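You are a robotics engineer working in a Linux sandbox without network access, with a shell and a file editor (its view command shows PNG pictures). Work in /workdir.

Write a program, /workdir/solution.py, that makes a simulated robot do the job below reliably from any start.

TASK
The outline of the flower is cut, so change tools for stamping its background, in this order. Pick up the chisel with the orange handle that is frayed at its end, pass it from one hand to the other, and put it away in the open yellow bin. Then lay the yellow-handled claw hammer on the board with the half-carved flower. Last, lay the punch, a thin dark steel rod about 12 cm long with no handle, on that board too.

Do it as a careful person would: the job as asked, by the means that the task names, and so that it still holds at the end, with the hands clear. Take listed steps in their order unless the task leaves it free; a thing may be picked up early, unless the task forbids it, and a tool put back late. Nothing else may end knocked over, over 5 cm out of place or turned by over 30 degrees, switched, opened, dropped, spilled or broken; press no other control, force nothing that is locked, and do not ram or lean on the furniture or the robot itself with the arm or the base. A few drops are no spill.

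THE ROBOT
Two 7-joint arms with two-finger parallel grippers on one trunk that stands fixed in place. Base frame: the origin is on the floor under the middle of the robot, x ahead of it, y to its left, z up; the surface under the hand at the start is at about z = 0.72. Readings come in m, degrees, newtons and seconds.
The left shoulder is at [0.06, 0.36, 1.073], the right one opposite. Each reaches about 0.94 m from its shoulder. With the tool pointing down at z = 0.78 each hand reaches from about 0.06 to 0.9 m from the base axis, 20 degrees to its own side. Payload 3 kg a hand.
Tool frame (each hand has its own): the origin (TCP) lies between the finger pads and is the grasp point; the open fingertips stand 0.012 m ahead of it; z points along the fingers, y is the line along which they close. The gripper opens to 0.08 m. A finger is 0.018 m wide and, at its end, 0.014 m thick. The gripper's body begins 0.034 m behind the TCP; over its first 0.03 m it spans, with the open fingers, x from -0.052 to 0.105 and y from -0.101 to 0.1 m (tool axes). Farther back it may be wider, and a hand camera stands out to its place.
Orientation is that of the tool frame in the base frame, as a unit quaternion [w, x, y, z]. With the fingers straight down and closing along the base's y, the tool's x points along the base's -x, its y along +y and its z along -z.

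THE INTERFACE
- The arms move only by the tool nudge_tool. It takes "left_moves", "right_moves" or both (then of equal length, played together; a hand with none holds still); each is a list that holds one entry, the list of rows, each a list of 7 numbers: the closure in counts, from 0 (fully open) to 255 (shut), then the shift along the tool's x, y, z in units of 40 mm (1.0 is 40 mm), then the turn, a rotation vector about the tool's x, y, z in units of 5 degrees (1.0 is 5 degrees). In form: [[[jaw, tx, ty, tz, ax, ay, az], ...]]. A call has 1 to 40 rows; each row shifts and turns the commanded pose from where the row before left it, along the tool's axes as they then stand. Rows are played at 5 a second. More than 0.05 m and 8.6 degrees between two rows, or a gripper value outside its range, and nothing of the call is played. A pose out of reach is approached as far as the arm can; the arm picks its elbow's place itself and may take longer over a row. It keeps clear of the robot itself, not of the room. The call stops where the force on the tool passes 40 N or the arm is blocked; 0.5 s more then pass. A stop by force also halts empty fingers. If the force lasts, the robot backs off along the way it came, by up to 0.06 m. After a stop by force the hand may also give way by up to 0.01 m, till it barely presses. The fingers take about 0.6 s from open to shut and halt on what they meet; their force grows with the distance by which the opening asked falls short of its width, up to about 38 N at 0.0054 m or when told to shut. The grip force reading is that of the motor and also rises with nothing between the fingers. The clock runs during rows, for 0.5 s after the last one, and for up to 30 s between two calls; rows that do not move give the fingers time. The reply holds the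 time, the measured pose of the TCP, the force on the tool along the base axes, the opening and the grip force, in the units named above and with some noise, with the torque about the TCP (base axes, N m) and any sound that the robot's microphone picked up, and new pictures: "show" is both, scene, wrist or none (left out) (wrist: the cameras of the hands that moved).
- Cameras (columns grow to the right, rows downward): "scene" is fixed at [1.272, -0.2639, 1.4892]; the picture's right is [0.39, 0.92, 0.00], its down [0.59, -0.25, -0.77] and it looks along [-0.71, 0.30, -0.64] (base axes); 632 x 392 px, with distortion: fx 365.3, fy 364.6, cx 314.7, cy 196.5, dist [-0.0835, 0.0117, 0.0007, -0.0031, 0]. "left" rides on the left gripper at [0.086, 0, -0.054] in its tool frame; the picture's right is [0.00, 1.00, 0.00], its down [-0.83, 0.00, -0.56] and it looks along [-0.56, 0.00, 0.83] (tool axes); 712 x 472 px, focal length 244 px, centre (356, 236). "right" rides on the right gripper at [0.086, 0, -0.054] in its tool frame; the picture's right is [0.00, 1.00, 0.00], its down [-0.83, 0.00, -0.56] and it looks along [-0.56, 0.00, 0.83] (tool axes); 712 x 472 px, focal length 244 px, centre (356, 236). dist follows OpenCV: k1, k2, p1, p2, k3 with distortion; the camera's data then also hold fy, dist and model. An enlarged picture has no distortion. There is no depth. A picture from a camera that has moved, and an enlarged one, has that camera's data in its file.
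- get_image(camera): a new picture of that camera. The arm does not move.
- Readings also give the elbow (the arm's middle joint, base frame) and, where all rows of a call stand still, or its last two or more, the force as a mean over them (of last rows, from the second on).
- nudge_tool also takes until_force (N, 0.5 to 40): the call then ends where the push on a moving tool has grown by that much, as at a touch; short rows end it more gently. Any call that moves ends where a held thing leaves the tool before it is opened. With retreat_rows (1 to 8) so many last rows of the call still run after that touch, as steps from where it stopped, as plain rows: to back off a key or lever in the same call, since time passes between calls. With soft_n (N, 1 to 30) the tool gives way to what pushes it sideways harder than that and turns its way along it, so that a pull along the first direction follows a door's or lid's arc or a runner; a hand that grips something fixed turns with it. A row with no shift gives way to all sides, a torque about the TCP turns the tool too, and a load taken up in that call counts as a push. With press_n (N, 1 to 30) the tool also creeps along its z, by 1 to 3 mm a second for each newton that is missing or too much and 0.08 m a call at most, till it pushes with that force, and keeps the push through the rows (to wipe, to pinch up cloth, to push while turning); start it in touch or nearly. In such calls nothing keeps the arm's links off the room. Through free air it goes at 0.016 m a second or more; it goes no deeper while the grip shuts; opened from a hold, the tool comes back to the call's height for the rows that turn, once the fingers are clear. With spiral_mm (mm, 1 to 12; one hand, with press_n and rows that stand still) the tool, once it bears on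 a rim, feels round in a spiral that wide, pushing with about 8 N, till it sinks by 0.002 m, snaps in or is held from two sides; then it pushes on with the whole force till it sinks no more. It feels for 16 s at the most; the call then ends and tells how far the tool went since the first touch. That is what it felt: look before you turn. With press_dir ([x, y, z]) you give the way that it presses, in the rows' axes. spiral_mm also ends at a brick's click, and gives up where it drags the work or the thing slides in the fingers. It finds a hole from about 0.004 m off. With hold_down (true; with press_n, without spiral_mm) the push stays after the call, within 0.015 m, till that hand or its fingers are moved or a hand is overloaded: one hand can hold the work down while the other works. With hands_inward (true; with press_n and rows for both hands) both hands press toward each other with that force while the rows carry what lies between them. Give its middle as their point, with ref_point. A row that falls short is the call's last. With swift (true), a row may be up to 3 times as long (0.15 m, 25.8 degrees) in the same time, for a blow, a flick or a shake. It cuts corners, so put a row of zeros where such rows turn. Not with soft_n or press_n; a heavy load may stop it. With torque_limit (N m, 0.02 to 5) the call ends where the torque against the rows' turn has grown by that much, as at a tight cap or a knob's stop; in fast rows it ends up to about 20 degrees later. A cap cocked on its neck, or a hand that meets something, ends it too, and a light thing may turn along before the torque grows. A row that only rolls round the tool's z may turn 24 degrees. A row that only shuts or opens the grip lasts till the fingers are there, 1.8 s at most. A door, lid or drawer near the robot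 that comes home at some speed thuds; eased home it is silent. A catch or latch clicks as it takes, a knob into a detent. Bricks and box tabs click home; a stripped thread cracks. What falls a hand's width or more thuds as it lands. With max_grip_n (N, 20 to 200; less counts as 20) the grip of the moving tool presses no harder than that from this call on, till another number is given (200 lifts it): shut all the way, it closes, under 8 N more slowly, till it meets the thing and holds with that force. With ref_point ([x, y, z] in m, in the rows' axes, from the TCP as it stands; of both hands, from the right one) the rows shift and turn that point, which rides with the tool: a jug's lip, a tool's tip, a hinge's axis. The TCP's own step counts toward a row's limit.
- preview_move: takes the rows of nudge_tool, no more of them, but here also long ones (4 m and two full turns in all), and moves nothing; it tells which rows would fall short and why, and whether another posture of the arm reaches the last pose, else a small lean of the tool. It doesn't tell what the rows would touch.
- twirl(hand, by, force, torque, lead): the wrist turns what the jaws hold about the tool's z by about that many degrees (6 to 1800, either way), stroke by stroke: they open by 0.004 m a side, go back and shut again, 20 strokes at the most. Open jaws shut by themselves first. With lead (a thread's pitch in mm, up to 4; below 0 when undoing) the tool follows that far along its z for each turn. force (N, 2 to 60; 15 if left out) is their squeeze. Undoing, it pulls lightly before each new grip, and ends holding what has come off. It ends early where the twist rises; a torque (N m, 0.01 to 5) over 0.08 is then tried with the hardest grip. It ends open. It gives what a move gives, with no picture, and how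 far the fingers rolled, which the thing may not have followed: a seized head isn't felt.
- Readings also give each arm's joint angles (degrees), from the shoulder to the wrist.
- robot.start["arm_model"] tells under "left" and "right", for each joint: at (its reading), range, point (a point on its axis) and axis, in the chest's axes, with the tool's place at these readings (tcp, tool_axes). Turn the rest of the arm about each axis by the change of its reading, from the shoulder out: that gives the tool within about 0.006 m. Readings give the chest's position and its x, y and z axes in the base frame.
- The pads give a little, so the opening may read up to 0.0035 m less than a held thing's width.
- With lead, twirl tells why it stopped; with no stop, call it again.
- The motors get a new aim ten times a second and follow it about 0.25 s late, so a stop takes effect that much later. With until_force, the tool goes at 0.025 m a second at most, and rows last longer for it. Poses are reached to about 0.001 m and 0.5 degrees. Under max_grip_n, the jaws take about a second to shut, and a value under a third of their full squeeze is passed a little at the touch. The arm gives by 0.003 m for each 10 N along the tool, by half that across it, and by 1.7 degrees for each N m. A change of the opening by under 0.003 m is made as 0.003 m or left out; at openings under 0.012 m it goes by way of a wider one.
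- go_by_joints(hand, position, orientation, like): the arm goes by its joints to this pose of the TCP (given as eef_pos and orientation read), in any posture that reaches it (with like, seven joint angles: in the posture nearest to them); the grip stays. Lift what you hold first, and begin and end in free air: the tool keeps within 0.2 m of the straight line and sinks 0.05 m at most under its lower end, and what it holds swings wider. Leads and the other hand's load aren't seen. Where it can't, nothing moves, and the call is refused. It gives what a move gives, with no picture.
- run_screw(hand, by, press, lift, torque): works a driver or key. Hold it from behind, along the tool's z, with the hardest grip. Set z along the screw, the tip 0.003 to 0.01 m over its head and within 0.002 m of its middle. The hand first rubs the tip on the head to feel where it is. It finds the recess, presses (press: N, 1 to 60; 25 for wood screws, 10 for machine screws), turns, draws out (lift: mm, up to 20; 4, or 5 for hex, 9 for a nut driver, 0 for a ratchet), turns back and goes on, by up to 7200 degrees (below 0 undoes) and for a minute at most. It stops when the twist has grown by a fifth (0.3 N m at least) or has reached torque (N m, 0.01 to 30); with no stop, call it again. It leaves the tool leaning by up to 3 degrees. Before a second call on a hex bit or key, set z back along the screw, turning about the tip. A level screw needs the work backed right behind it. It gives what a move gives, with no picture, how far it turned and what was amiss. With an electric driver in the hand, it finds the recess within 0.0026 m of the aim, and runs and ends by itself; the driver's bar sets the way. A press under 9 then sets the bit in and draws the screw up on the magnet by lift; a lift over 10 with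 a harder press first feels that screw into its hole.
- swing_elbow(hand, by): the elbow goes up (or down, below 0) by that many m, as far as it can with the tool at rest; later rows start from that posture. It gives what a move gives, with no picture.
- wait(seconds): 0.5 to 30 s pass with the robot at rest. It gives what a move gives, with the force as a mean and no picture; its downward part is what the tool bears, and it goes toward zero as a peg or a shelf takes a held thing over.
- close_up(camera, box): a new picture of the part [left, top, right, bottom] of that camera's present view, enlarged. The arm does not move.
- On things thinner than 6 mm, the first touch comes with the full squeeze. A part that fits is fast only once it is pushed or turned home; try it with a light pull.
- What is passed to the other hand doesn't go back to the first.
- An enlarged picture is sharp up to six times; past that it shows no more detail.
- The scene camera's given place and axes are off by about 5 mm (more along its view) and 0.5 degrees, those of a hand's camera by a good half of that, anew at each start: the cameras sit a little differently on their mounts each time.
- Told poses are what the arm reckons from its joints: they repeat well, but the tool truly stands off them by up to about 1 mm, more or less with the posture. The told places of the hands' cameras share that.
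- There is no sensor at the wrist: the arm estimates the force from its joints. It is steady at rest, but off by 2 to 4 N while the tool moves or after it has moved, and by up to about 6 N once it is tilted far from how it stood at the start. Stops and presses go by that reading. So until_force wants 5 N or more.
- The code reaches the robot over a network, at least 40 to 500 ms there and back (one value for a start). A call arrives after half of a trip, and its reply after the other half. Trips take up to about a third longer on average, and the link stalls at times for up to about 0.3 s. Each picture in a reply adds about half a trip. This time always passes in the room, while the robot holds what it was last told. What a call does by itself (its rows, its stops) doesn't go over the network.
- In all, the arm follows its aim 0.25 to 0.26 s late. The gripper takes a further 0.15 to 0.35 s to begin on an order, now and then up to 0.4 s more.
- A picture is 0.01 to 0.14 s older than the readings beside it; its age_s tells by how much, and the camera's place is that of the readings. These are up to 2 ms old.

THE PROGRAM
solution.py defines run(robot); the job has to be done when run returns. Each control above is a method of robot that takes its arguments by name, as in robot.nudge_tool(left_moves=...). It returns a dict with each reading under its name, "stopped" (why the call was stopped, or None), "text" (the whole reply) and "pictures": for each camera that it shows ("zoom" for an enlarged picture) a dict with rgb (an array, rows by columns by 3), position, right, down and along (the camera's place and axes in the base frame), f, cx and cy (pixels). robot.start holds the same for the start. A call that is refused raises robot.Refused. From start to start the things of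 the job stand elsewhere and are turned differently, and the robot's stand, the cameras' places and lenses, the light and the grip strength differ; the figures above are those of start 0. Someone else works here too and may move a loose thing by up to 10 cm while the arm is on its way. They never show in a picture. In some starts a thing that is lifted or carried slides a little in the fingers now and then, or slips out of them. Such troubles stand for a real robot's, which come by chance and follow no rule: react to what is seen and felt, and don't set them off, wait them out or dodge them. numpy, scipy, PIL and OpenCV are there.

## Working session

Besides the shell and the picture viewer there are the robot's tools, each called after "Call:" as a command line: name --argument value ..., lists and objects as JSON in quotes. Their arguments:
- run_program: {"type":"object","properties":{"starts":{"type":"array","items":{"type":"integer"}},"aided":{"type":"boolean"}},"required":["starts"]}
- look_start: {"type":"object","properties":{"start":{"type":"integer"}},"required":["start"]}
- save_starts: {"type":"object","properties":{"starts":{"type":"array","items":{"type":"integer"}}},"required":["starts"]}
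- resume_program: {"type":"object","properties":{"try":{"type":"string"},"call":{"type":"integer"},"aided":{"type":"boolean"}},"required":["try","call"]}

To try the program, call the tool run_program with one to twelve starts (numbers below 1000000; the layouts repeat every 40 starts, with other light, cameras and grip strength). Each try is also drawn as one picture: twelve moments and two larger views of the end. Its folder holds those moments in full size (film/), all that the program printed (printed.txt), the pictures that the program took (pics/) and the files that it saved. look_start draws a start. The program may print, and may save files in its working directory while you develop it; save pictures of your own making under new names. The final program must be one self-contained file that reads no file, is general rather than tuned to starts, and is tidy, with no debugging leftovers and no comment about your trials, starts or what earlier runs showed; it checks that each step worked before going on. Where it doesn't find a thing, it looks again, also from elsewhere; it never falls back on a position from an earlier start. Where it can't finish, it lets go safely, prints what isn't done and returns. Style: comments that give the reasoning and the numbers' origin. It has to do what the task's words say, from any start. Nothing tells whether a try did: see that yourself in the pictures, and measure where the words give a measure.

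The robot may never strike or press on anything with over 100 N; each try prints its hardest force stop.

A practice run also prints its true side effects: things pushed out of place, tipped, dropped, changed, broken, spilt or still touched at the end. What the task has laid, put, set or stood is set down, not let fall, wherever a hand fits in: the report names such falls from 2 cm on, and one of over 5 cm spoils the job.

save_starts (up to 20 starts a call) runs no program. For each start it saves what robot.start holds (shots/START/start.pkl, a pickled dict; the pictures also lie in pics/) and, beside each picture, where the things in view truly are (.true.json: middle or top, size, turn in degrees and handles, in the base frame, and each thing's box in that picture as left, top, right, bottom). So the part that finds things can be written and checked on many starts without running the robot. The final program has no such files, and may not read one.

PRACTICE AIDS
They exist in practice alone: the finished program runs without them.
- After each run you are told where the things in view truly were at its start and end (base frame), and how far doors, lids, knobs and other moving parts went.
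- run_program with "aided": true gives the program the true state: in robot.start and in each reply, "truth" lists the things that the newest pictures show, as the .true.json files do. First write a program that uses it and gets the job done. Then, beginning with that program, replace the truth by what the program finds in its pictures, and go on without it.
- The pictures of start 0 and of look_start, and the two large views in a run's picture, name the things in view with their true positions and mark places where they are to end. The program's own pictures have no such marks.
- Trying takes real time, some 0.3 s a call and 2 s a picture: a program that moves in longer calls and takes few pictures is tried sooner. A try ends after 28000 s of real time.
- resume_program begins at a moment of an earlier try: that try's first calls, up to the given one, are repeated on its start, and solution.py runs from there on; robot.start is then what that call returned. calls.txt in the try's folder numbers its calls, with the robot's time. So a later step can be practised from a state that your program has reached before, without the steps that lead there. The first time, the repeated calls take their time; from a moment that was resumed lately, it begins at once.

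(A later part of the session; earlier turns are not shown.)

View /workdir/runs/023_start67/film.png

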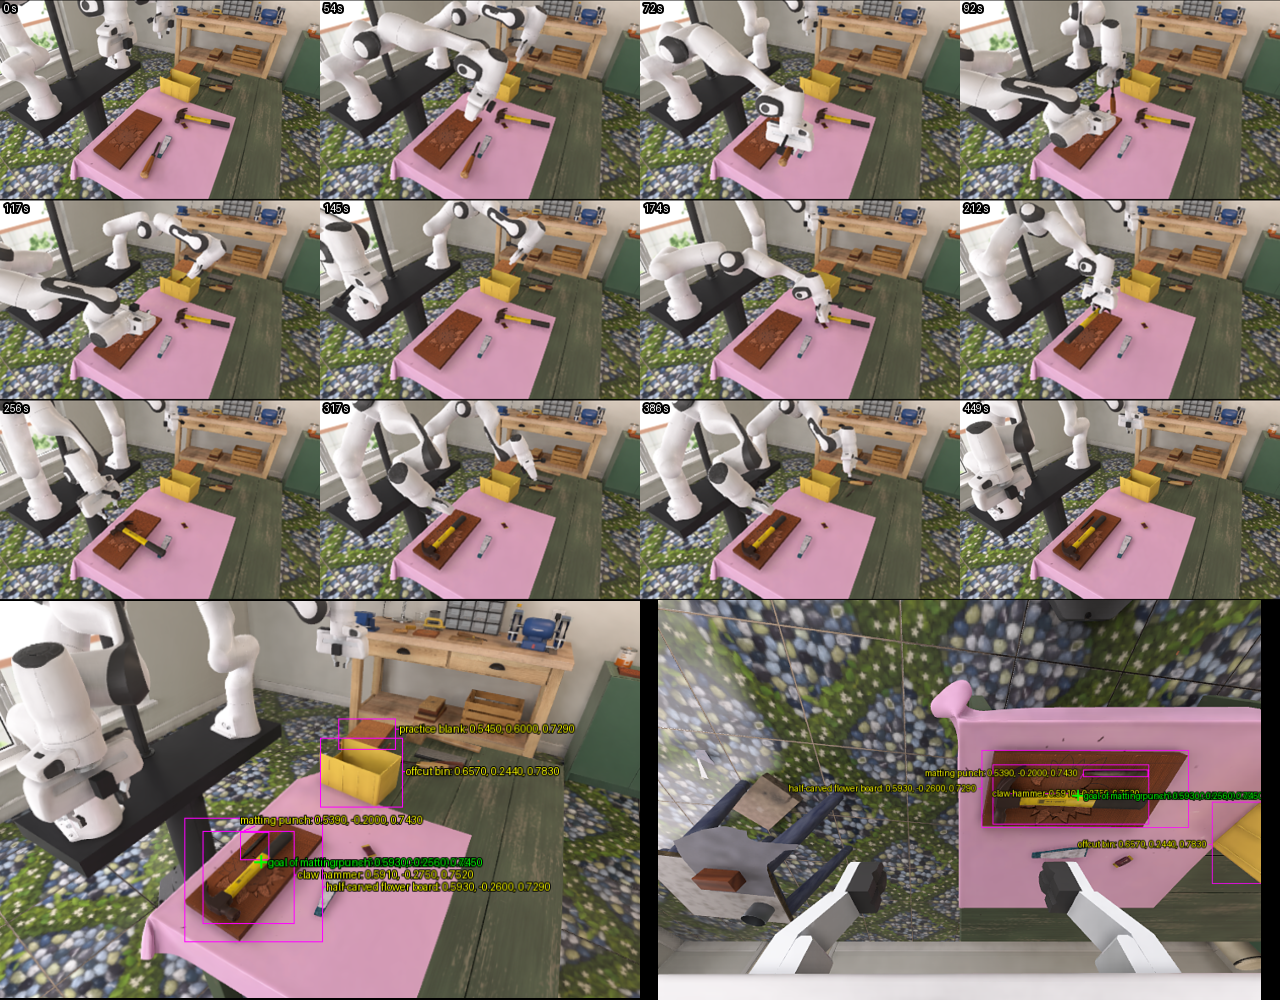

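```bash
cd /workdir; wc -l src/*.py; cat src/00_head.py src/10_geometry.py
```

```text
   57 src/00_head.py
  180 src/10_geometry.py
  144 src/20_tools.py
  386 src/30_eyes.py
  124 src/40_hand.py
  365 src/50_plan.py
  450 src/60_job.py
 1706 total
"""Change tools for stamping the flower's background.

1. One hand lifts the frayed chisel by its handle, the other takes it by the
   blade and sets it into the yellow bin.
2. The claw hammer is laid on the flower board.
3. The punch is laid beside it.

Everything is found with the hand cameras by fitting the things' shapes to the
pictures. Grips and routes are chosen with a model of the arms, so that they
are in reach and clear of the bin. Each step ends with a look at its result,
and is repeated from a new look if a thing was moved or has slipped.
Lengths are in m and angles in radians.
"""
from collections import defaultdict, namedtuple

import cv2
import numpy as np
from scipy.spatial.transform import Rotation

DEG = np.pi / 180

TABLE = 0.72            # height of the bench top, as the task gives it
REACH = 0.94            # from a shoulder, likewise
JOINT_MARGIN = 4 * DEG  # kept from the ends of the joints' ranges

# The gripper, from the robot's description.
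FULL_OPENING = 0.08
TIP = 0.012             # the fingertips stand this far ahead of the TCP
PAD = 0.003             # the middle of the 0.018 m pads, ahead of the TCP
PALM = 0.034            # the body begins this far behind the TCP
CAMERA = (0.086, 0, -0.054)

# The bin and the board, as measured on them.
BIN_LENGTH, BIN_WIDTH = 0.235, 0.15
BIN_WALL = 0.004
BIN_FLOOR, BIN_FRONT, BIN_RIM = TABLE + 0.004, TABLE + 0.065, TABLE + 0.125
BOARD_LENGTH, BOARD_WIDTH = 0.366, 0.176
BOARD_TOP = TABLE + 0.018

# The tallest loose thing that is passed over is the hammer on the board
# (0.047 m); at this height a carried tool clears it by 0.02 m.
CARRY = TABLE + 0.085
HOVER = 0.09            # the last look is taken this far above a grip or a place


class Setback(Exception):
    """A step did not work out; it is begun again from a new look."""


class Slip(Setback):
    """A tool has left the fingers, above one of these spots."""

    def __init__(self, tool, spots):
        super().__init__(f"the {tool.name} slipped out of the fingers")
        self.tool, self.spots = tool, spots


# ---------------------------------------------------------------------------
# Poses and the arm's model
# ---------------------------------------------------------------------------
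# Every pose of a hand is five numbers: x, y, z of the TCP, yaw and pitch. The
# closing axis always stays level. Yaw is the heading of the tool's -x, the
# side away from the camera; it is not wrapped, so that it also tells how far
# the wrist is wound. Pitch leans the fingertips toward the camera's side.

def tool_axes(poses):
    poses = np.asarray(poses, float)
    c, s = np.cos(poses[..., 3]), np.sin(poses[..., 3])
    cp, sp = np.cos(poses[..., 4]), np.sin(poses[..., 4])
    x = np.stack([-c * cp, -s * cp, sp], -1)
    y = np.stack([-s, c, 0 * c], -1)
    z = np.stack([-c * sp, -s * sp, -cp], -1)
    return np.stack([x, y, z], -1)


def heading(yaw):
    return np.stack([np.cos(yaw), np.sin(yaw)], -1)


def across(yaw):
    return heading(yaw + np.pi / 2)


def wrap(angle, period=2 * np.pi):
    return (angle + period / 2) % period - period / 2


def to_local(xy, place):
    """Points in the frame of a thing whose place is (x, y, yaw)."""
    d = np.asarray(xy)[..., :2] - place[:2]
    return np.stack([d @ heading(place[2]), d @ across(place[2])], -1)


def to_world(uv, place):
    uv = np.asarray(uv)
    return place[:2] + uv[..., :1] * heading(place[2]) + uv[..., 1:2] * across(place[2])


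def grid(*axes):
    return np.stack(np.meshgrid(*axes, indexing="ij"), -1).reshape(-1, len(axes))


def unit(v):
    return v / np.linalg.norm(v, axis=-1, keepdims=True)


def hand_spheres():
    """The gripper's body as spheres (x, y, z, radius) in the tool frame.

    The body is 0.044 m thick and 0.206 m wide; the block on its back and the
    camera on its stalk make up the span from x = -0.052 to 0.105 m.
    """
    body = grid([-0.012, 0.012], np.linspace(-0.093, 0.093, 11), [-0.044, -0.07, -0.1], [0.01])
    block = grid([-0.044], [-0.01, 0.01], [-0.052, -0.077], [0.009])
    camera = [[0.093, 0, -0.062, 0.026], [0.055, 0, -0.085, 0.012]]
    handles = grid([0], [-0.075, 0.075], [-0.125], [0.025])
    return np.vstack([body, block, camera, handles])


def hand_points(poses, x, y, z):
    """Points given in the tool frame, at each of poses."""
    local = np.stack(np.broadcast_arrays(x, y, z), -1)
    return poses[..., None, :3] + local @ np.swapaxes(tool_axes(poses), -1, -2)


def finger_points(poses, opening):
    """The middles of both fingertips and both knuckles, at each of poses."""
    half = np.broadcast_to(opening, poses.shape[:-1])[..., None] / 2
    y = (half + [0.007, 0.007, 0.017, 0.017]) * [-1, 1, -1, 1]
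    return hand_points(poses, 0, y, [PAD, PAD, -0.022, -0.022])


def low_corners(poses):
    """Points along the lower edges of the gripper's body, at each of poses."""
    local = np.vstack([grid([-0.014, 0.014], np.linspace(-0.09, 0.09, 9), [-0.042]),
                       [[-0.044, 0, -0.052], [0.093, 0, -0.046]]])
    return hand_points(poses, *local.T)


class Arm:
    """Kinematics from robot.start["arm_model"], for many postures at once."""

    def __init__(self, start, hand):
        model = start["arm_model"][hand]
        chest, origin = np.array(start["chest axes"]), np.array(start["chest position"])
        self.side = 1 if hand == "left" else -1
        self.rest = np.radians(model["at"])
        self.limits = np.radians(model["range"])
        self.points = origin + np.array(model["point"]) @ chest
        self.axes = unit(np.array(model["axis"]) @ chest)
        self.tcp = origin + np.array(model["tcp"]) @ chest
        self.tool = (np.array(model["tool_axes"]) @ chest).T
        self.shoulder = self.points[0]
        self.cross = np.cross(np.eye(3), self.axes[:, None])
        self.link_of, self.spheres = self.link_spheres()
        self.outline = self.spheres[:, 3] > 0.02

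    def link_spheres(self):
        """Elbow, forearm and wrist as spheres; the forearm's fork bulges inward."""
        elbow, wrist, down = self.points[3], self.points[4], self.tool[:, 2]
        ahead, inward = -self.side * self.axes[4], -self.side * self.axes[5]
        knuckle = self.tcp + down * ((wrist - self.tcp) @ down)
        rows = [(3, elbow + 0.05 * k * self.axes[3], 0.062) for k in (-1, 1)]
        rows += [(4, wrist - a * ahead + b * inward, r) for a, b, r in (
            (0.29, 0, 0.06), (0.22, 0, 0.06), (0.17, 0.04, 0.05), (0.12, 0.075, 0.042),
            (0.06, 0.085, 0.045), (0, 0.085, 0.052), (0, 0.045, 0.052), (0, 0, 0.05))]
        rows += [(5, knuckle + d * down, 0.05) for d in (-0.03, 0.01, 0.05)]
        rows += [(5, (knuckle + wrist) / 2, 0.05), (6, knuckle + 0.075 * down, 0.046)]
        rows += [(6, self.tcp + self.tool @ s[:3], s[3]) for s in hand_spheres()]
        return (np.array([r[0] for r in rows]), np.array([[*r[1], r[2]] for r in rows]))

    def links(self, q):
        """Turn and shift of each link from where it was at the start."""
        turn, shift = np.tile(np.eye(3), (len(q), 1, 1)), np.zeros((len(q), 3))
        turns, shifts = [], []
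        for j, k in enumerate(self.cross):
            a = (q[:, j] - self.rest[j])[:, None, None]
            step = np.eye(3) + np.sin(a) * k + (1 - np.cos(a)) * (k @ k)
            pivot = shift + turn @ self.points[j]
            turn = turn @ step
            shift = pivot - turn @ self.points[j]
            turns.append(turn)
            shifts.append(shift)
        return np.stack(turns, 1), np.stack(shifts, 1)

    def solve(self, poses, q, steps):
        """Damped least squares from postures q, as the arm itself follows rows.

        Returns the postures and whether each one reaches its pose.
        """
        want, q = tool_axes(poses), q.copy()
        low, high = (self.limits + [JOINT_MARGIN, -JOINT_MARGIN]).T
        for step in range(steps + 1):
            turn, shift = self.links(q)
            tcp = shift[:, 6] + turn[:, 6] @ self.tcp
            have = turn[:, 6] @ self.tool
            twist = 0.5 * np.cross(have, want, axis=1).sum(2)
            # A radian counts as 0.2 m, the distance from the wrist to the TCP.
            error = np.hstack([poses[:, :3] - tcp, 0.2 * twist])
            size = np.linalg.norm(error, axis=1)
            if step == steps or size.max() < 1e-4:
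                break
            axes = np.einsum("njab,jb->nja", turn, self.axes)
            pivots = shift + np.einsum("njab,jb->nja", turn, self.points)
            jac = np.concatenate([np.cross(axes, tcp[:, None] - pivots), 0.2 * axes], 2)
            gram = jac.transpose(0, 2, 1) @ jac + (1e-5 + 0.02 * size)[:, None, None] * np.eye(6)
            q = np.clip(q + (jac @ np.linalg.solve(gram, error[..., None]))[..., 0], low, high)
        upright = (have * want).sum((1, 2)) > 2
        return q, (size < 0.0007) & upright

    def postures(self, poses):
        """Elbow-up postures for poses, and whether they reach them."""
        d = poses[:, :2] - self.shoulder[:2]
        bearing = np.arctan2(d[:, 1], d[:, 0])
        far = np.clip((np.linalg.norm(d, axis=1) - 0.4) / 0.45, 0, 1)
        q = np.zeros((len(poses), 7))
        q[:, 0] = -self.side * bearing
        q[:, 1], q[:, 3], q[:, 5] = 0.2 + far, 2.5 - 1.4 * far, 0.6
        q[:, 6] = self.side * (poses[:, 3] - bearing)
        wound = (q[:, 6] < self.limits[6, 0] - 0.5) | (q[:, 6] > self.limits[6, 1] + 0.5)
        q, reached = self.solve(poses, q, 25)
        return q, reached & ~wound

    def body(self, q):
        """Centres of the spheres at postures q."""
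        turn, shift = self.links(q)
        return shift[:, self.link_of] + np.einsum(
            "nsab,sb->nsa", turn[:, self.link_of], self.spheres[:, :3])


def gap_to_bin(points, place):
    """Distance of points from the bin, taken as a solid box."""
    out = np.abs(to_local(points, place)) - [BIN_LENGTH / 2, BIN_WIDTH / 2]
    out = np.concatenate([out, points[..., 2:] - BIN_RIM], -1)
    return np.linalg.norm(np.maximum(out, 0), axis=-1) + np.minimum(out.max(-1), 0)
```

```bash
cd /workdir; cat src/20_tools.py
```

```text
# ---------------------------------------------------------------------------
# The three tools
# ---------------------------------------------------------------------------
# A tool's pose is five numbers as well: its middle, the heading of its axis,
# and how far that axis dips. A station is a distance along the axis from the
# middle. A hold tells how a tool sits in a hand: the station between the
# pads, how far ahead of the TCP that is, and the tool's dip at zero pitch
# (near pi if the axis points to the camera's side).

Hold = namedtuple("Hold", "station depth dip")


class Rod:
    """A rod with round ends: station and offset of both, their radii, its colour."""

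    def __init__(self, start, end, radii, colour=None):
        self.start, self.end, self.radii, self.colour = start, end, radii, colour
        self.count = int(np.linalg.norm(np.subtract(end, start)) / 0.012) + 2


class Tool:
    """A tool as rods; the first is the one by which it is sought.

    It lies with its axis at height and dip, and balances at the station balance.
    """

    def __init__(self, name, rods, height, dip, balance, heavy_ends):
        self.name, self.rods, self.height, self.dip = name, rods, height, dip
        self.balance, self.heavy_ends = balance, heavy_ends
        self.spheres = np.vstack([np.linspace((*rod.start, rod.radii[0]), (*rod.end, rod.radii[1]),
                                              rod.count) for rod in rods])

    def lying(self, places, support):
        """Poses of the tool at rest at places (x, y, yaw)."""
        x, y, yaw = np.moveaxis(np.asarray(places), -1, 0)
        return np.stack(np.broadcast_arrays(x, y, support + self.height, yaw, self.dip), -1)

    def heavy_end(self, hold):
        """From the pads to the end that sinks if the tool swings round in them."""
        return max((end - hold.station for end in self.heavy_ends), key=abs)

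    def hang(self, hold):
        """How far under the TCP that end then is."""
        return hold.depth + abs(self.heavy_end(hold))

    def width_at(self, station):
        on_axis = self.spheres[self.spheres[:, 1] == 0]
        return 2 * on_axis[np.abs(on_axis[:, 0] - station).argmin(), 2]


# Shapes as measured on the tools. The chisel rests on its handle, with the
# blade dipping a little. The hammer may lie on either cheek, so its claw is
# given to both sides. The punch is square and cannot roll.
CHISEL = Tool("chisel", [Rod((-0.08, 0), (-0.007, 0), (0.0152, 0.0125), "orange"),
                         Rod((-0.1, -0.008), (-0.1, 0.008), (0.007, 0.007), "fibre"),
                         Rod((0.012, 0), (0.1, 0), (0.005, 0.005), "blade")],
              height=0.0138, dip=3.2 * DEG, balance=-0.04, heavy_ends=[-0.1055])
HAMMER = Tool("hammer", [Rod((-0.093, 0), (0.036, 0), (0.0135, 0.0135), "yellow"),
                         Rod((0.064, 0), (0.139, 0), (0.016, 0.016), "steel"),
                         Rod((-0.139, -0.045), (-0.139, 0.045), (0.013, 0.013), "steel"),
                         Rod((-0.13, 0.055), (-0.105, 0.062), (0.01, 0.01)),
                         Rod((-0.13, -0.055), (-0.105, -0.062), (0.01, 0.01))],
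              height=0.014, dip=0.0, balance=-0.08, heavy_ends=[-0.1535])
PUNCH = Tool("punch", [Rod((-0.054, 0), (0.055, 0), (0.0055, 0.004), "steel")],
             height=0.005, dip=0.0, balance=0.0, heavy_ends=[-0.059, 0.059])


def axis_of(poses):
    return -tool_axes(poses)[..., 0]


def points_on(poses, local):
    """Points (station, offset) of a tool at each of poses."""
    axes = tool_axes(poses)[..., None, :, :]
    return poses[..., None, :3] - local[:, :1] * axes[..., 0] + local[:, 1:2] * axes[..., 1]


def held_pose(hand_poses, hold):
    """Where a tool is that a hand holds."""
    station, depth, dip = (h[..., None] for h in np.broadcast_arrays(*hold))
    poses = np.concatenate([hand_poses[..., :3] + depth * tool_axes(hand_poses)[..., 2],
                            hand_poses[..., 3:] + dip * [0, 1]], -1)
    poses[..., :3] -= station * axis_of(poses)
    return poses


def holding_pose(poses, hold):
    """Where a hand must be for the tool that it holds to be at poses."""
    hand = np.array(poses, float)
    hand[..., :3] += hold.station * axis_of(hand)
    if np.cos(hold.dip) < 0:
        hand[..., 3] += np.pi
        hand[..., 4] = np.pi - hand[..., 4]
    hand[..., 4] = wrap(hand[..., 4] - hold.dip)
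    hand[..., :3] -= hold.depth * tool_axes(hand)[..., 2]
    return hand


def windings(poses):
    """The poses with the wrist wound either way, and the row each one came from."""
    both = np.repeat(poses, 2, 0)
    both[:, 3] = both[:, 3] % (2 * np.pi) - np.tile([0, 2 * np.pi], len(poses))
    return both, np.repeat(np.arange(len(poses)), 2)


def raised(poses, by):
    return poses + np.array([0, 0, by, 0, 0])


def shifted(poses, xy):
    return poses + np.asarray(xy) @ np.eye(2, 5)


def at_height(poses, z):
    poses = np.array(poses)
    poses[..., 2] = z
    return poses


def moved_along(poses, old, new):
    """Poses that keep their relation to a thing whose place changes from old to new."""
    poses = np.array(poses)
    poses[..., :2] = to_world(to_local(poses, old), new)
    poses[..., 3] += wrap(new[2] - old[2])
    return poses


def about_same(old, new):
    """Whether two places differ by no more than two looks at one thing may."""
    return np.linalg.norm(new[:2] - old[:2]) < 0.015 and abs(wrap(new[2] - old[2])) < 7 * DEG


def place_of(pose):
    """x, y and heading of a tool; past the upright, its axis points backward."""
    return np.array([*pose[:2], pose[3] + np.pi * (np.cos(pose[4]) < 0)])


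def board_margin(tool, poses, board):
    """How far the tool's outline stays within the board's edges."""
    inside = [BOARD_LENGTH / 2, BOARD_WIDTH / 2] - np.abs(
        to_local(points_on(poses, tool.spheres), board))
    return (inside.min(-1) - tool.spheres[:, 2]).min(-1)
```

```bash
cd /workdir; cat src/30_eyes.py
```

```text
# ---------------------------------------------------------------------------
# Seeing
# ---------------------------------------------------------------------------

# Shades as log(red / green), log(green / blue) and log(green), measured on the
# things, each with its spread. The ratios hardly change with light and shade,
# and a camera's cast (about 0.05) is half of the least spread.
ORANGE = ((0.53, 0.66, 4.35), (0.10, 0.20, 0.5))
ORANGE_IN_BIN = ((0.57, 0.95, 4.1), (0.10, 0.20, 0.5))
FIBRE = ((0.35, 0.43, 4.65), (0.12, 0.17, 0.5))
STEEL = ((0.14, 0.11, 3.95), (0.13, 0.10, 0.5))
STEEL_IN_BIN = ((0.30, 0.60, 3.55), (0.13, 0.30, 0.35))
COLOURS = {
    "orange": [ORANGE, ORANGE_IN_BIN],
    "fibre": [FIBRE],
    "butt": [ORANGE, FIBRE],
    "steel": [STEEL],
    "blade": [STEEL, STEEL_IN_BIN],
    "yellow": [((0.19, 1.45, 5.05), (0.12, 0.45, 0.5))],
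    "bin": [((0.27, 1.02, 4.7), (0.13, 0.30, 0.7))],
    "board": [((0.56, 0.42, 4.15), (0.13, 0.13, 0.6))],
}

# All that the arms can reach of the bench: ranges of x and y.
BENCH = np.array([[0.28, 1.02], [-0.62, 0.68]])


class View:
    """A new picture of a hand's camera, without what the hand itself covers."""

    def __init__(self, hand):
        picture = hand.picture()
        self.hand, self.origin = hand, np.array(picture["position"], float)
        f = picture["f"]
        self.matrix = (np.array([[f, 0, picture["cx"]], [0, f, picture["cy"]], [0, 0, 1]])
                       @ np.array([picture[axis] for axis in ("right", "down", "along")]))
        smooth = cv2.GaussianBlur(picture["rgb"].astype(np.float32), (0, 0), 0.8)
        # Adding 8 keeps the grain of dark pixels out of the ratios.
        red, green, blue = np.log(smooth + 8).transpose(2, 0, 1)
        self.colour = np.dstack([red - green, green - blue, green])
        self.colour[self.covered_by(hand)] = np.nan
        self.likenesses = {}

    def covered_by(self, hand):
        """The picture's rim, and the fingers and body with 0.003 m to spare."""
        covered = np.ones(self.colour.shape[:2], np.uint8)
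        covered[1:-1, 1:-1] = 0
        half = hand.width / 2
        finger = np.vstack([grid([-0.012, 0.011], [half, half + 0.017], [TIP + 0.002]),
                            grid([-0.013, 0.013], [half, half + 0.03], [-PALM])])
        body = grid([-0.02, 0.025], [-0.1, 0.1], [-PALM, -0.05])
        for part in (finger, finger * [1, -1, 1], body):
            pixels = self.pixels(hand.pose[:3] + part @ hand.axes.T)
            cv2.fillConvexPoly(covered, cv2.convexHull(pixels.astype(np.int32)), 1)
        return covered > 0

    def pixels(self, points):
        seen = (points - self.origin) @ self.matrix.T
        return seen[..., :2] / np.maximum(seen[..., 2:], 1e-4)

    def sample(self, image, points):
        """Values of an image where points show in it; NaN if they do not show."""
        pixels = self.pixels(points)
        height, width = image.shape[:2]
        return image[np.clip(pixels[..., 1], 0, height - 1).astype(np.int32),
                     np.clip(pixels[..., 0], 0, width - 1).astype(np.int32)]

    def likeness(self, name):
        """How like a colour each pixel is, from 0 to 1."""
        if name not in self.likenesses:
            apart = [(((self.colour - middle) / spread) ** 2).sum(2)
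                     for middle, spread in np.array(COLOURS[name], np.float32)]
            self.likenesses[name] = np.exp(-0.5 * np.min(apart, 0))
        return self.likenesses[name]

    def share(self, name):
        """How far each pixel counts as of a colour: fully within 1.4 spreads, not past 2."""
        return np.clip(4 * self.likeness(name) - 0.6, 0, 1)

    def rays(self, stride):
        """Directions of the pixels on a grid that look downward, and those pixels."""
        height, width = self.colour.shape[:2]
        pixels = grid(np.arange(0, width, stride), np.arange(0, height, stride))
        rays = np.column_stack([pixels + 0.5, np.ones(len(pixels))]) @ np.linalg.inv(self.matrix).T
        free = np.isfinite(self.colour[pixels[:, 1], pixels[:, 0], 0]) & (rays[:, 2] < -0.25)
        return rays[free], pixels[free]


def unlike(colours, others):
    """How much colours differ, from 0 to 1; light and shade count for little."""
    return np.minimum(np.linalg.norm((colours - others) / [0.25, 0.3, 1.2], axis=-1), 1)


def in_chunks(score, candidates, size):
    return np.concatenate([score(candidates[i:i + size]) for i in range(0, len(candidates), size)])


def climb(score, best, steps, rounds):
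    """Follow a score uphill on ever finer grids; returns the top and its score."""
    around = grid(*[[0, -step, step] if step else [0] for step in steps])
    for _ in range(rounds):
        scores = score(best + around)
        best = best + around[scores.argmax()]
        if scores.argmax() == 0:
            around = around / 2
    return Fit(best, scores.max())


def distinct(places, scores, count, apart):
    """Indices of the best places that are not near a better one of about their heading."""
    chosen = []
    while len(chosen) < count and np.isfinite(scores).any():
        chosen.append(np.nanargmax(scores))
        change = places - places[chosen[-1]]
        near = (np.linalg.norm(change[:, :2], axis=1) < apart) & (np.cos(change[:, 2]) > 0.9)
        scores = np.where(near, np.nan, scores)
    return chosen


Fit = namedtuple("Fit", "where score")


def best_first(fits):
    return sorted(fits, key=lambda fit: -fit.score)


# -- the bin and the board: boxes whose outline has to cover just their colour --

Box = namedtuple("Box", "colour length width top low_wall hidden_by")
BIN = Box("bin", BIN_LENGTH, BIN_WIDTH, BIN_RIM, BIN_FRONT, ("orange", "steel"))
BOARD = Box("board", BOARD_LENGTH, BOARD_WIDTH, BOARD_TOP, None, ("yellow", "steel"))


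def box_pixels(box, views, centre, stride):
    """The rays that come down within 0.3 m of a point.

    Returns their origins and directions, how far each is of the box's colour, and
    how far of another one. The colours of tools that may hide the box are neither.
    """
    parts = []
    for view in views:
        rays, pixels = view.rays(stride)
        spots = view.origin + rays * (((box.top + TABLE) / 2 - view.origin[2]) / rays[:, 2:])
        near = np.linalg.norm(spots[:, :2] - centre, axis=1) < 0.3
        own, *tools = (view.share(colour)[pixels[near, 1], pixels[near, 0]]
                       for colour in (box.colour, *box.hidden_by))
        parts.append((np.tile(view.origin, (near.sum(), 1)), rays[near], own,
                      (1 - own) * (1 - np.max(tools, 0))))
    return [np.concatenate(part) for part in zip(*parts)]


def box_match(box, pixels, places):
    """Overlap over union of the box's outline at places and the pixels of its colour."""
    origins, rays, own, other = pixels
    at_top, at_foot = ((z - origins[:, 2]) / rays[:, 2] for z in (box.top, TABLE))
    spans = []
    for axis, size in ((heading(places[:, 2]), box.length), (across(places[:, 2]), box.width)):
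        start = axis @ origins[:, :2].T - (axis * places[:, :2]).sum(1, keepdims=True)
        speed = axis @ rays[:, :2].T + 1e-9
        spans.append(((-size / 2 - start) / speed, (size / 2 - start) / speed))
    enters = np.maximum(np.minimum(*spans[0]), np.minimum(*spans[1]))
    leaves = np.minimum(np.maximum(*spans[0]), np.maximum(*spans[1]))
    hit = np.maximum(enters, at_top) < np.minimum(leaves, at_foot)
    if box.low_wall:
        # A ray that goes in at the top and out over the low wall meets nothing.
        at_wall = (box.low_wall - origins[:, 2]) / rays[:, 2]
        hit &= ~((enters < at_top) & (leaves == spans[0][1]) & (leaves < at_wall))
    return hit @ own / (own.sum() + hit @ other + 1)


def fit_box(box, views, centre, old=None):
    """The best place for a box within about 0.12 m of a point.

    Where its ends are out of view, a slight pull keeps it at its old place.
    """
    def score(pixels):
        return lambda places: box_match(box, pixels, places) - (
            0 if old is None else np.linalg.norm(places[:, :2] - old[:2], axis=1))
    shifts = np.linspace(-0.12, 0.12, 9)
    places = grid(centre[0] + shifts, centre[1] + shifts,
                  np.arange(0, 360 if box.low_wall else 180, 15) * DEG)
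    coarse, fine = (score(box_pixels(box, views, centre, stride)) for stride in (12, 4))
    starts = list(places[distinct(places, in_chunks(coarse, places, 200), 2, 0.1)])
    if old is not None:
        starts.append(old)
    if box.low_wall:
        # Only the notch over the low wall tells the bin's front from its back.
        starts += [start + [0, 0, np.pi] for start in starts]
    return best_first(climb(fine, start, [0.015, 0.015, 0.1], 12) for start in starts)[0]


def find_box(box, views, old=None):
    """The place (x, y, yaw) of the bin or the board, or None; yaw points to the low wall."""
    if old is None:
        spots = grid(*(np.arange(low, high, 0.02) for low, high in BENCH), [(box.top + TABLE) / 2])
        seen = np.fmax.reduce([view.sample(view.share(box.colour), spots) for view in views])
        around = (np.linalg.norm(spots[:, None] - spots[seen > 0.5], axis=-1) < 0.1).sum(1)
        fits = [fit_box(box, views, patch[:2]) for patch in spots[distinct(spots, around, 3, 0.2)]]
    else:
        fits = [fit_box(box, views, old[:2], old)]
    place, score = best_first(fits)[0]
    if old is not None and not box.low_wall:
        place[2] = old[2] + wrap(place[2] - old[2], np.pi)
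    # The uncarved blank is of like wood, but fills only 0.55 of the board's outline.
    return place if score > 0.68 else None


# -- tools: each rod has to stand out from what lies on both sides and past its ends --

def rod_contrasts(view, rod, poses):
    """By how much a rod at poses is more of its colour than its surroundings.

    One value for every 0.012 m of its length, and two for either end. Taking the
    worse side keeps edges and shadows from passing as rods, and the root makes a
    faint outline all round count for more than a strong piece.
    """
    ends = points_on(poses, np.array([rod.start, rod.end])).astype(np.float32)
    axis = unit(ends[:, 1] - ends[:, 0])
    sight = unit(ends - view.origin.astype(np.float32))
    side = unit(np.cross(axis, sight[:, 0]))
    image = view.likeness(rod.colour)
    along = np.linspace(0, 1, rod.count, dtype=np.float32)[:, None]
    middles = ends[:, :1] + along * (ends[:, 1:] - ends[:, :1])
    radii = rod.radii[0] + along * (rod.radii[1] - rod.radii[0])
    offsets = radii * [-0.7, 0, 0.7, -1, -1, 1, 1] + [0, 0, 0, -0.0015, -0.004, 0.0015, 0.004]
    values = view.sample(image, middles[:, :, None] + offsets[..., None] * side[:, None, None])
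    beside = np.fmax(values[..., 3:5].mean(-1), values[..., 5:].mean(-1))
    contrasts = [values[..., :3].mean(-1) - beside]
    for end, outward in ((0, -1), (1, 1)):
        offsets = outward * (rod.radii[end] + np.array([-0.002, -0.005, 0.002, 0.005]))
        onward = np.cross(sight[:, end], side)
        values = view.sample(image, ends[:, end, None] + offsets[:, None] * onward[:, None])
        contrasts.append(values[:, :2] - values[:, 2:])
    contrasts = np.hstack(contrasts)
    return np.sign(contrasts) * np.sqrt(np.abs(contrasts))


def tool_contrasts(tool, view, poses):
    return np.hstack([rod_contrasts(view, rod, poses) for rod in tool.rods if rod.colour])


def tool_match(tool, views, poses):
    """Mean contrast of a tool at poses: 0.5 to 0.9 where it lies, near 0 on bare ground.

    What is out of view counts as 0.2, neither for nor against.
    """
    return np.mean([np.nan_to_num(tool_contrasts(tool, view, poses), nan=0.2).mean(1)
                    for view in views], 0)


def has_handle(view, pose):
    """Whether something goes on from an end of the punch, as a blade's handle would."""
    spots = points_on(pose, grid([-0.09, -0.08, -0.07, 0.07, 0.08, 0.09], [0, -0.026, 0.026]))
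    middle, *sides = np.moveaxis(view.sample(view.colour, spots).reshape(2, 3, 3, 3), 2, 0)
    stands_out = np.fmin(*(unlike(middle, side) for side in sides))
    return np.nan_to_num(stands_out).mean(1).max() > 0.7


def firmness(tool, view, pose):
    """The contrast of the weakest third of a tool's first rod; NaN if a part is hidden.

    A blade or a gap between planks is as dark and thin as the punch, so that
    one also has to end in the right places, and have no handle.
    """
    contrasts = rod_contrasts(view, tool.rods[0], pose[None])[0]
    parts = np.array_split(contrasts[:-4], 3)
    if tool is PUNCH:
        if has_handle(view, pose):
            return 0.0
        parts += [contrasts[-4:-2], contrasts[-2:]]
    return np.min([part.mean() for part in parts])


def looks_right(tool, views, fit):
    """Whether a fit is the tool itself; things like it stay under 0.4 in one of the two."""
    firmest = np.fmax.reduce([firmness(tool, view, fit.where) for view in views])
    return bool(fit.score > 0.45 and firmest > 0.38)


def refine(tool, views, pose, free=False):
    """The best fit near a pose; height and dip stay as they are unless free.

    Only a rod's ends tell how far it is along its axis, and only from near by,
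    so that direction is tried out all along.
    """
    def score(poses):
        return tool_match(tool, views, poses)
    steps = np.array([0.004, 0.004, 0.006 * free, 0.04, 0.08 * free])
    pose = climb(score, pose, steps, 8).where
    along = np.array([*axis_of(pose) * [1, 1, free], 0, 0])
    slid = pose + np.arange(-0.1, 0.1, 0.002)[:, None] * along
    return climb(score, slid[score(slid).argmax()], steps / 2, 10)


def fit_tool(tool, views, pose, support):
    """The best fit near a pose: lying flat, unless two views show that it does not.

    They tell heights to 0.005 m, so an end has to be off by twice that. A tool
    does not float either: it is at most the hammer's 0.035 m over the ground.
    """
    flat = refine(tool, views, tool.lying(place_of(pose), support(pose[:2])))
    if len(views) == 1:
        return flat
    free = refine(tool, views, pose, free=True)
    ends = np.array([[tool.spheres[:, 0].min(), 0], [tool.spheres[:, 0].max(), 0]])
    points = points_on(free.where, ends)
    off = points[:, 2] - points_on(flat.where, ends)[:, 2]
    rests = -0.01 < (points[:, 2] - support(points)).min() < 0.035 + tool.height
    return free if rests and np.abs(off).max() > 0.01 and free.score > flat.score + 0.03 else flat


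def confirm(tool, view, pose):
    """The exact pose of a tool that should be at pose, or None if it is not.

    From close by much of it is out of view; a third of it has to show.
    """
    seen = refine(tool, [view], pose).where
    contrasts = tool_contrasts(tool, view, seen[None])
    shown = np.isfinite(contrasts)
    near = np.linalg.norm(seen[:2] - pose[:2]) < 0.02 and abs(wrap(seen[3] - pose[3])) < 8 * DEG
    return seen if near and shown.mean() > 1 / 3 and contrasts[shown].mean() > 0.42 else None


def guesses(tool, views, support, lean):
    """Poses of a tool with its first end on the ground and its axis raised by lean.

    Every heading is tried through the spots that stand out most in the colour
    of its first rod.
    """
    key = tool.rods[0]
    middle = (key.start[0] + key.end[0]) / 2
    height = tool.height + (middle - tool.spheres[:, 0].min()) * np.sin(lean)
    spots = grid(*(np.arange(max(low, at - 0.45), min(high, at + 0.45), min(key.radii[1], 0.006))
                   for at, (low, high) in zip(views[0].origin, BENCH)))
    points = np.column_stack([spots, support(spots) + height])
    ring = 2 * key.radii[0] * np.column_stack([heading(np.arange(8) * 45 * DEG), np.zeros(8)])
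    stands_out = sum(np.nan_to_num(
        view.sample(view.likeness(key.colour), points)
        - view.sample(view.likeness(key.colour), points[:, None] + ring).mean(1)) for view in views)
    points = points[np.argsort(-stands_out)[:250 if lean else 1000]]
    angles = grid(np.arange(0, 360, 6) * DEG, [tool.dip - lean])
    poses = np.hstack([np.repeat(points, len(angles), 0), np.tile(angles, (len(points), 1))])
    poses[:, :3] -= middle * axis_of(poses)
    return poses


def tool_fits(tool, views, support):
    """Poses at which a tool may be, the best first.

    The chisel is carried upright, so after a slip it may well lean on something.
    """
    leans = [0, 20, 40, 58, 75] if tool is CHISEL and len(views) > 1 else [0]
    poses = np.vstack([guesses(tool, views, support, lean * DEG) for lean in leans])
    scores = in_chunks(lambda some: tool_match(tool, views, some), poses, 4000)
    return best_first(fit_tool(tool, views, pose, support)
                      for pose in poses[distinct(poses[:, [0, 1, 3]], scores, 10, 0.06)])


def clutter_around(view, pose):
    """A function that tells how far points near a tool differ from the bare ground."""
    shifts = np.linspace(-0.07, 0.07, 15)
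    ground = np.nanmedian(view.sample(view.colour, pose[:3] + grid(shifts, shifts, [0])), 0)
    return lambda points: np.nan_to_num(unlike(view.sample(view.colour, points), ground)) ** 2


# -- the chisel in a hand, seen by that hand's camera --

BUTT = Rod((-0.089, 0), (-0.07, 0), (0.0165, 0.0155), "butt")


def station_by_butt(hand):
    """The hold on the handle, with the station that the frayed end's outline shows."""
    stations = hand.hold.station + np.linspace(-0.03, 0.03, 61)
    poses = held_pose(hand.pose, hand.hold._replace(station=stations))
    contrasts = np.nan_to_num(rod_contrasts(View(hand), BUTT, poses))
    scores = np.minimum(contrasts[:, :-4].mean(1), contrasts[:, -4:-2].mean(1))
    return hand.hold._replace(station=stations[scores.argmax()]) if scores.max() > 0.3 else hand.hold


def dip_by_handle(hand, view):
    """The hold on the blade, with the dip to which the handle has swung down."""
    dips = np.linspace(-100, 20, 61) * DEG
    scores = tool_match(CHISEL, [view], held_pose(hand.pose, hand.hold._replace(dip=dips)))
    return hand.hold._replace(dip=dips[scores.argmax()])
```

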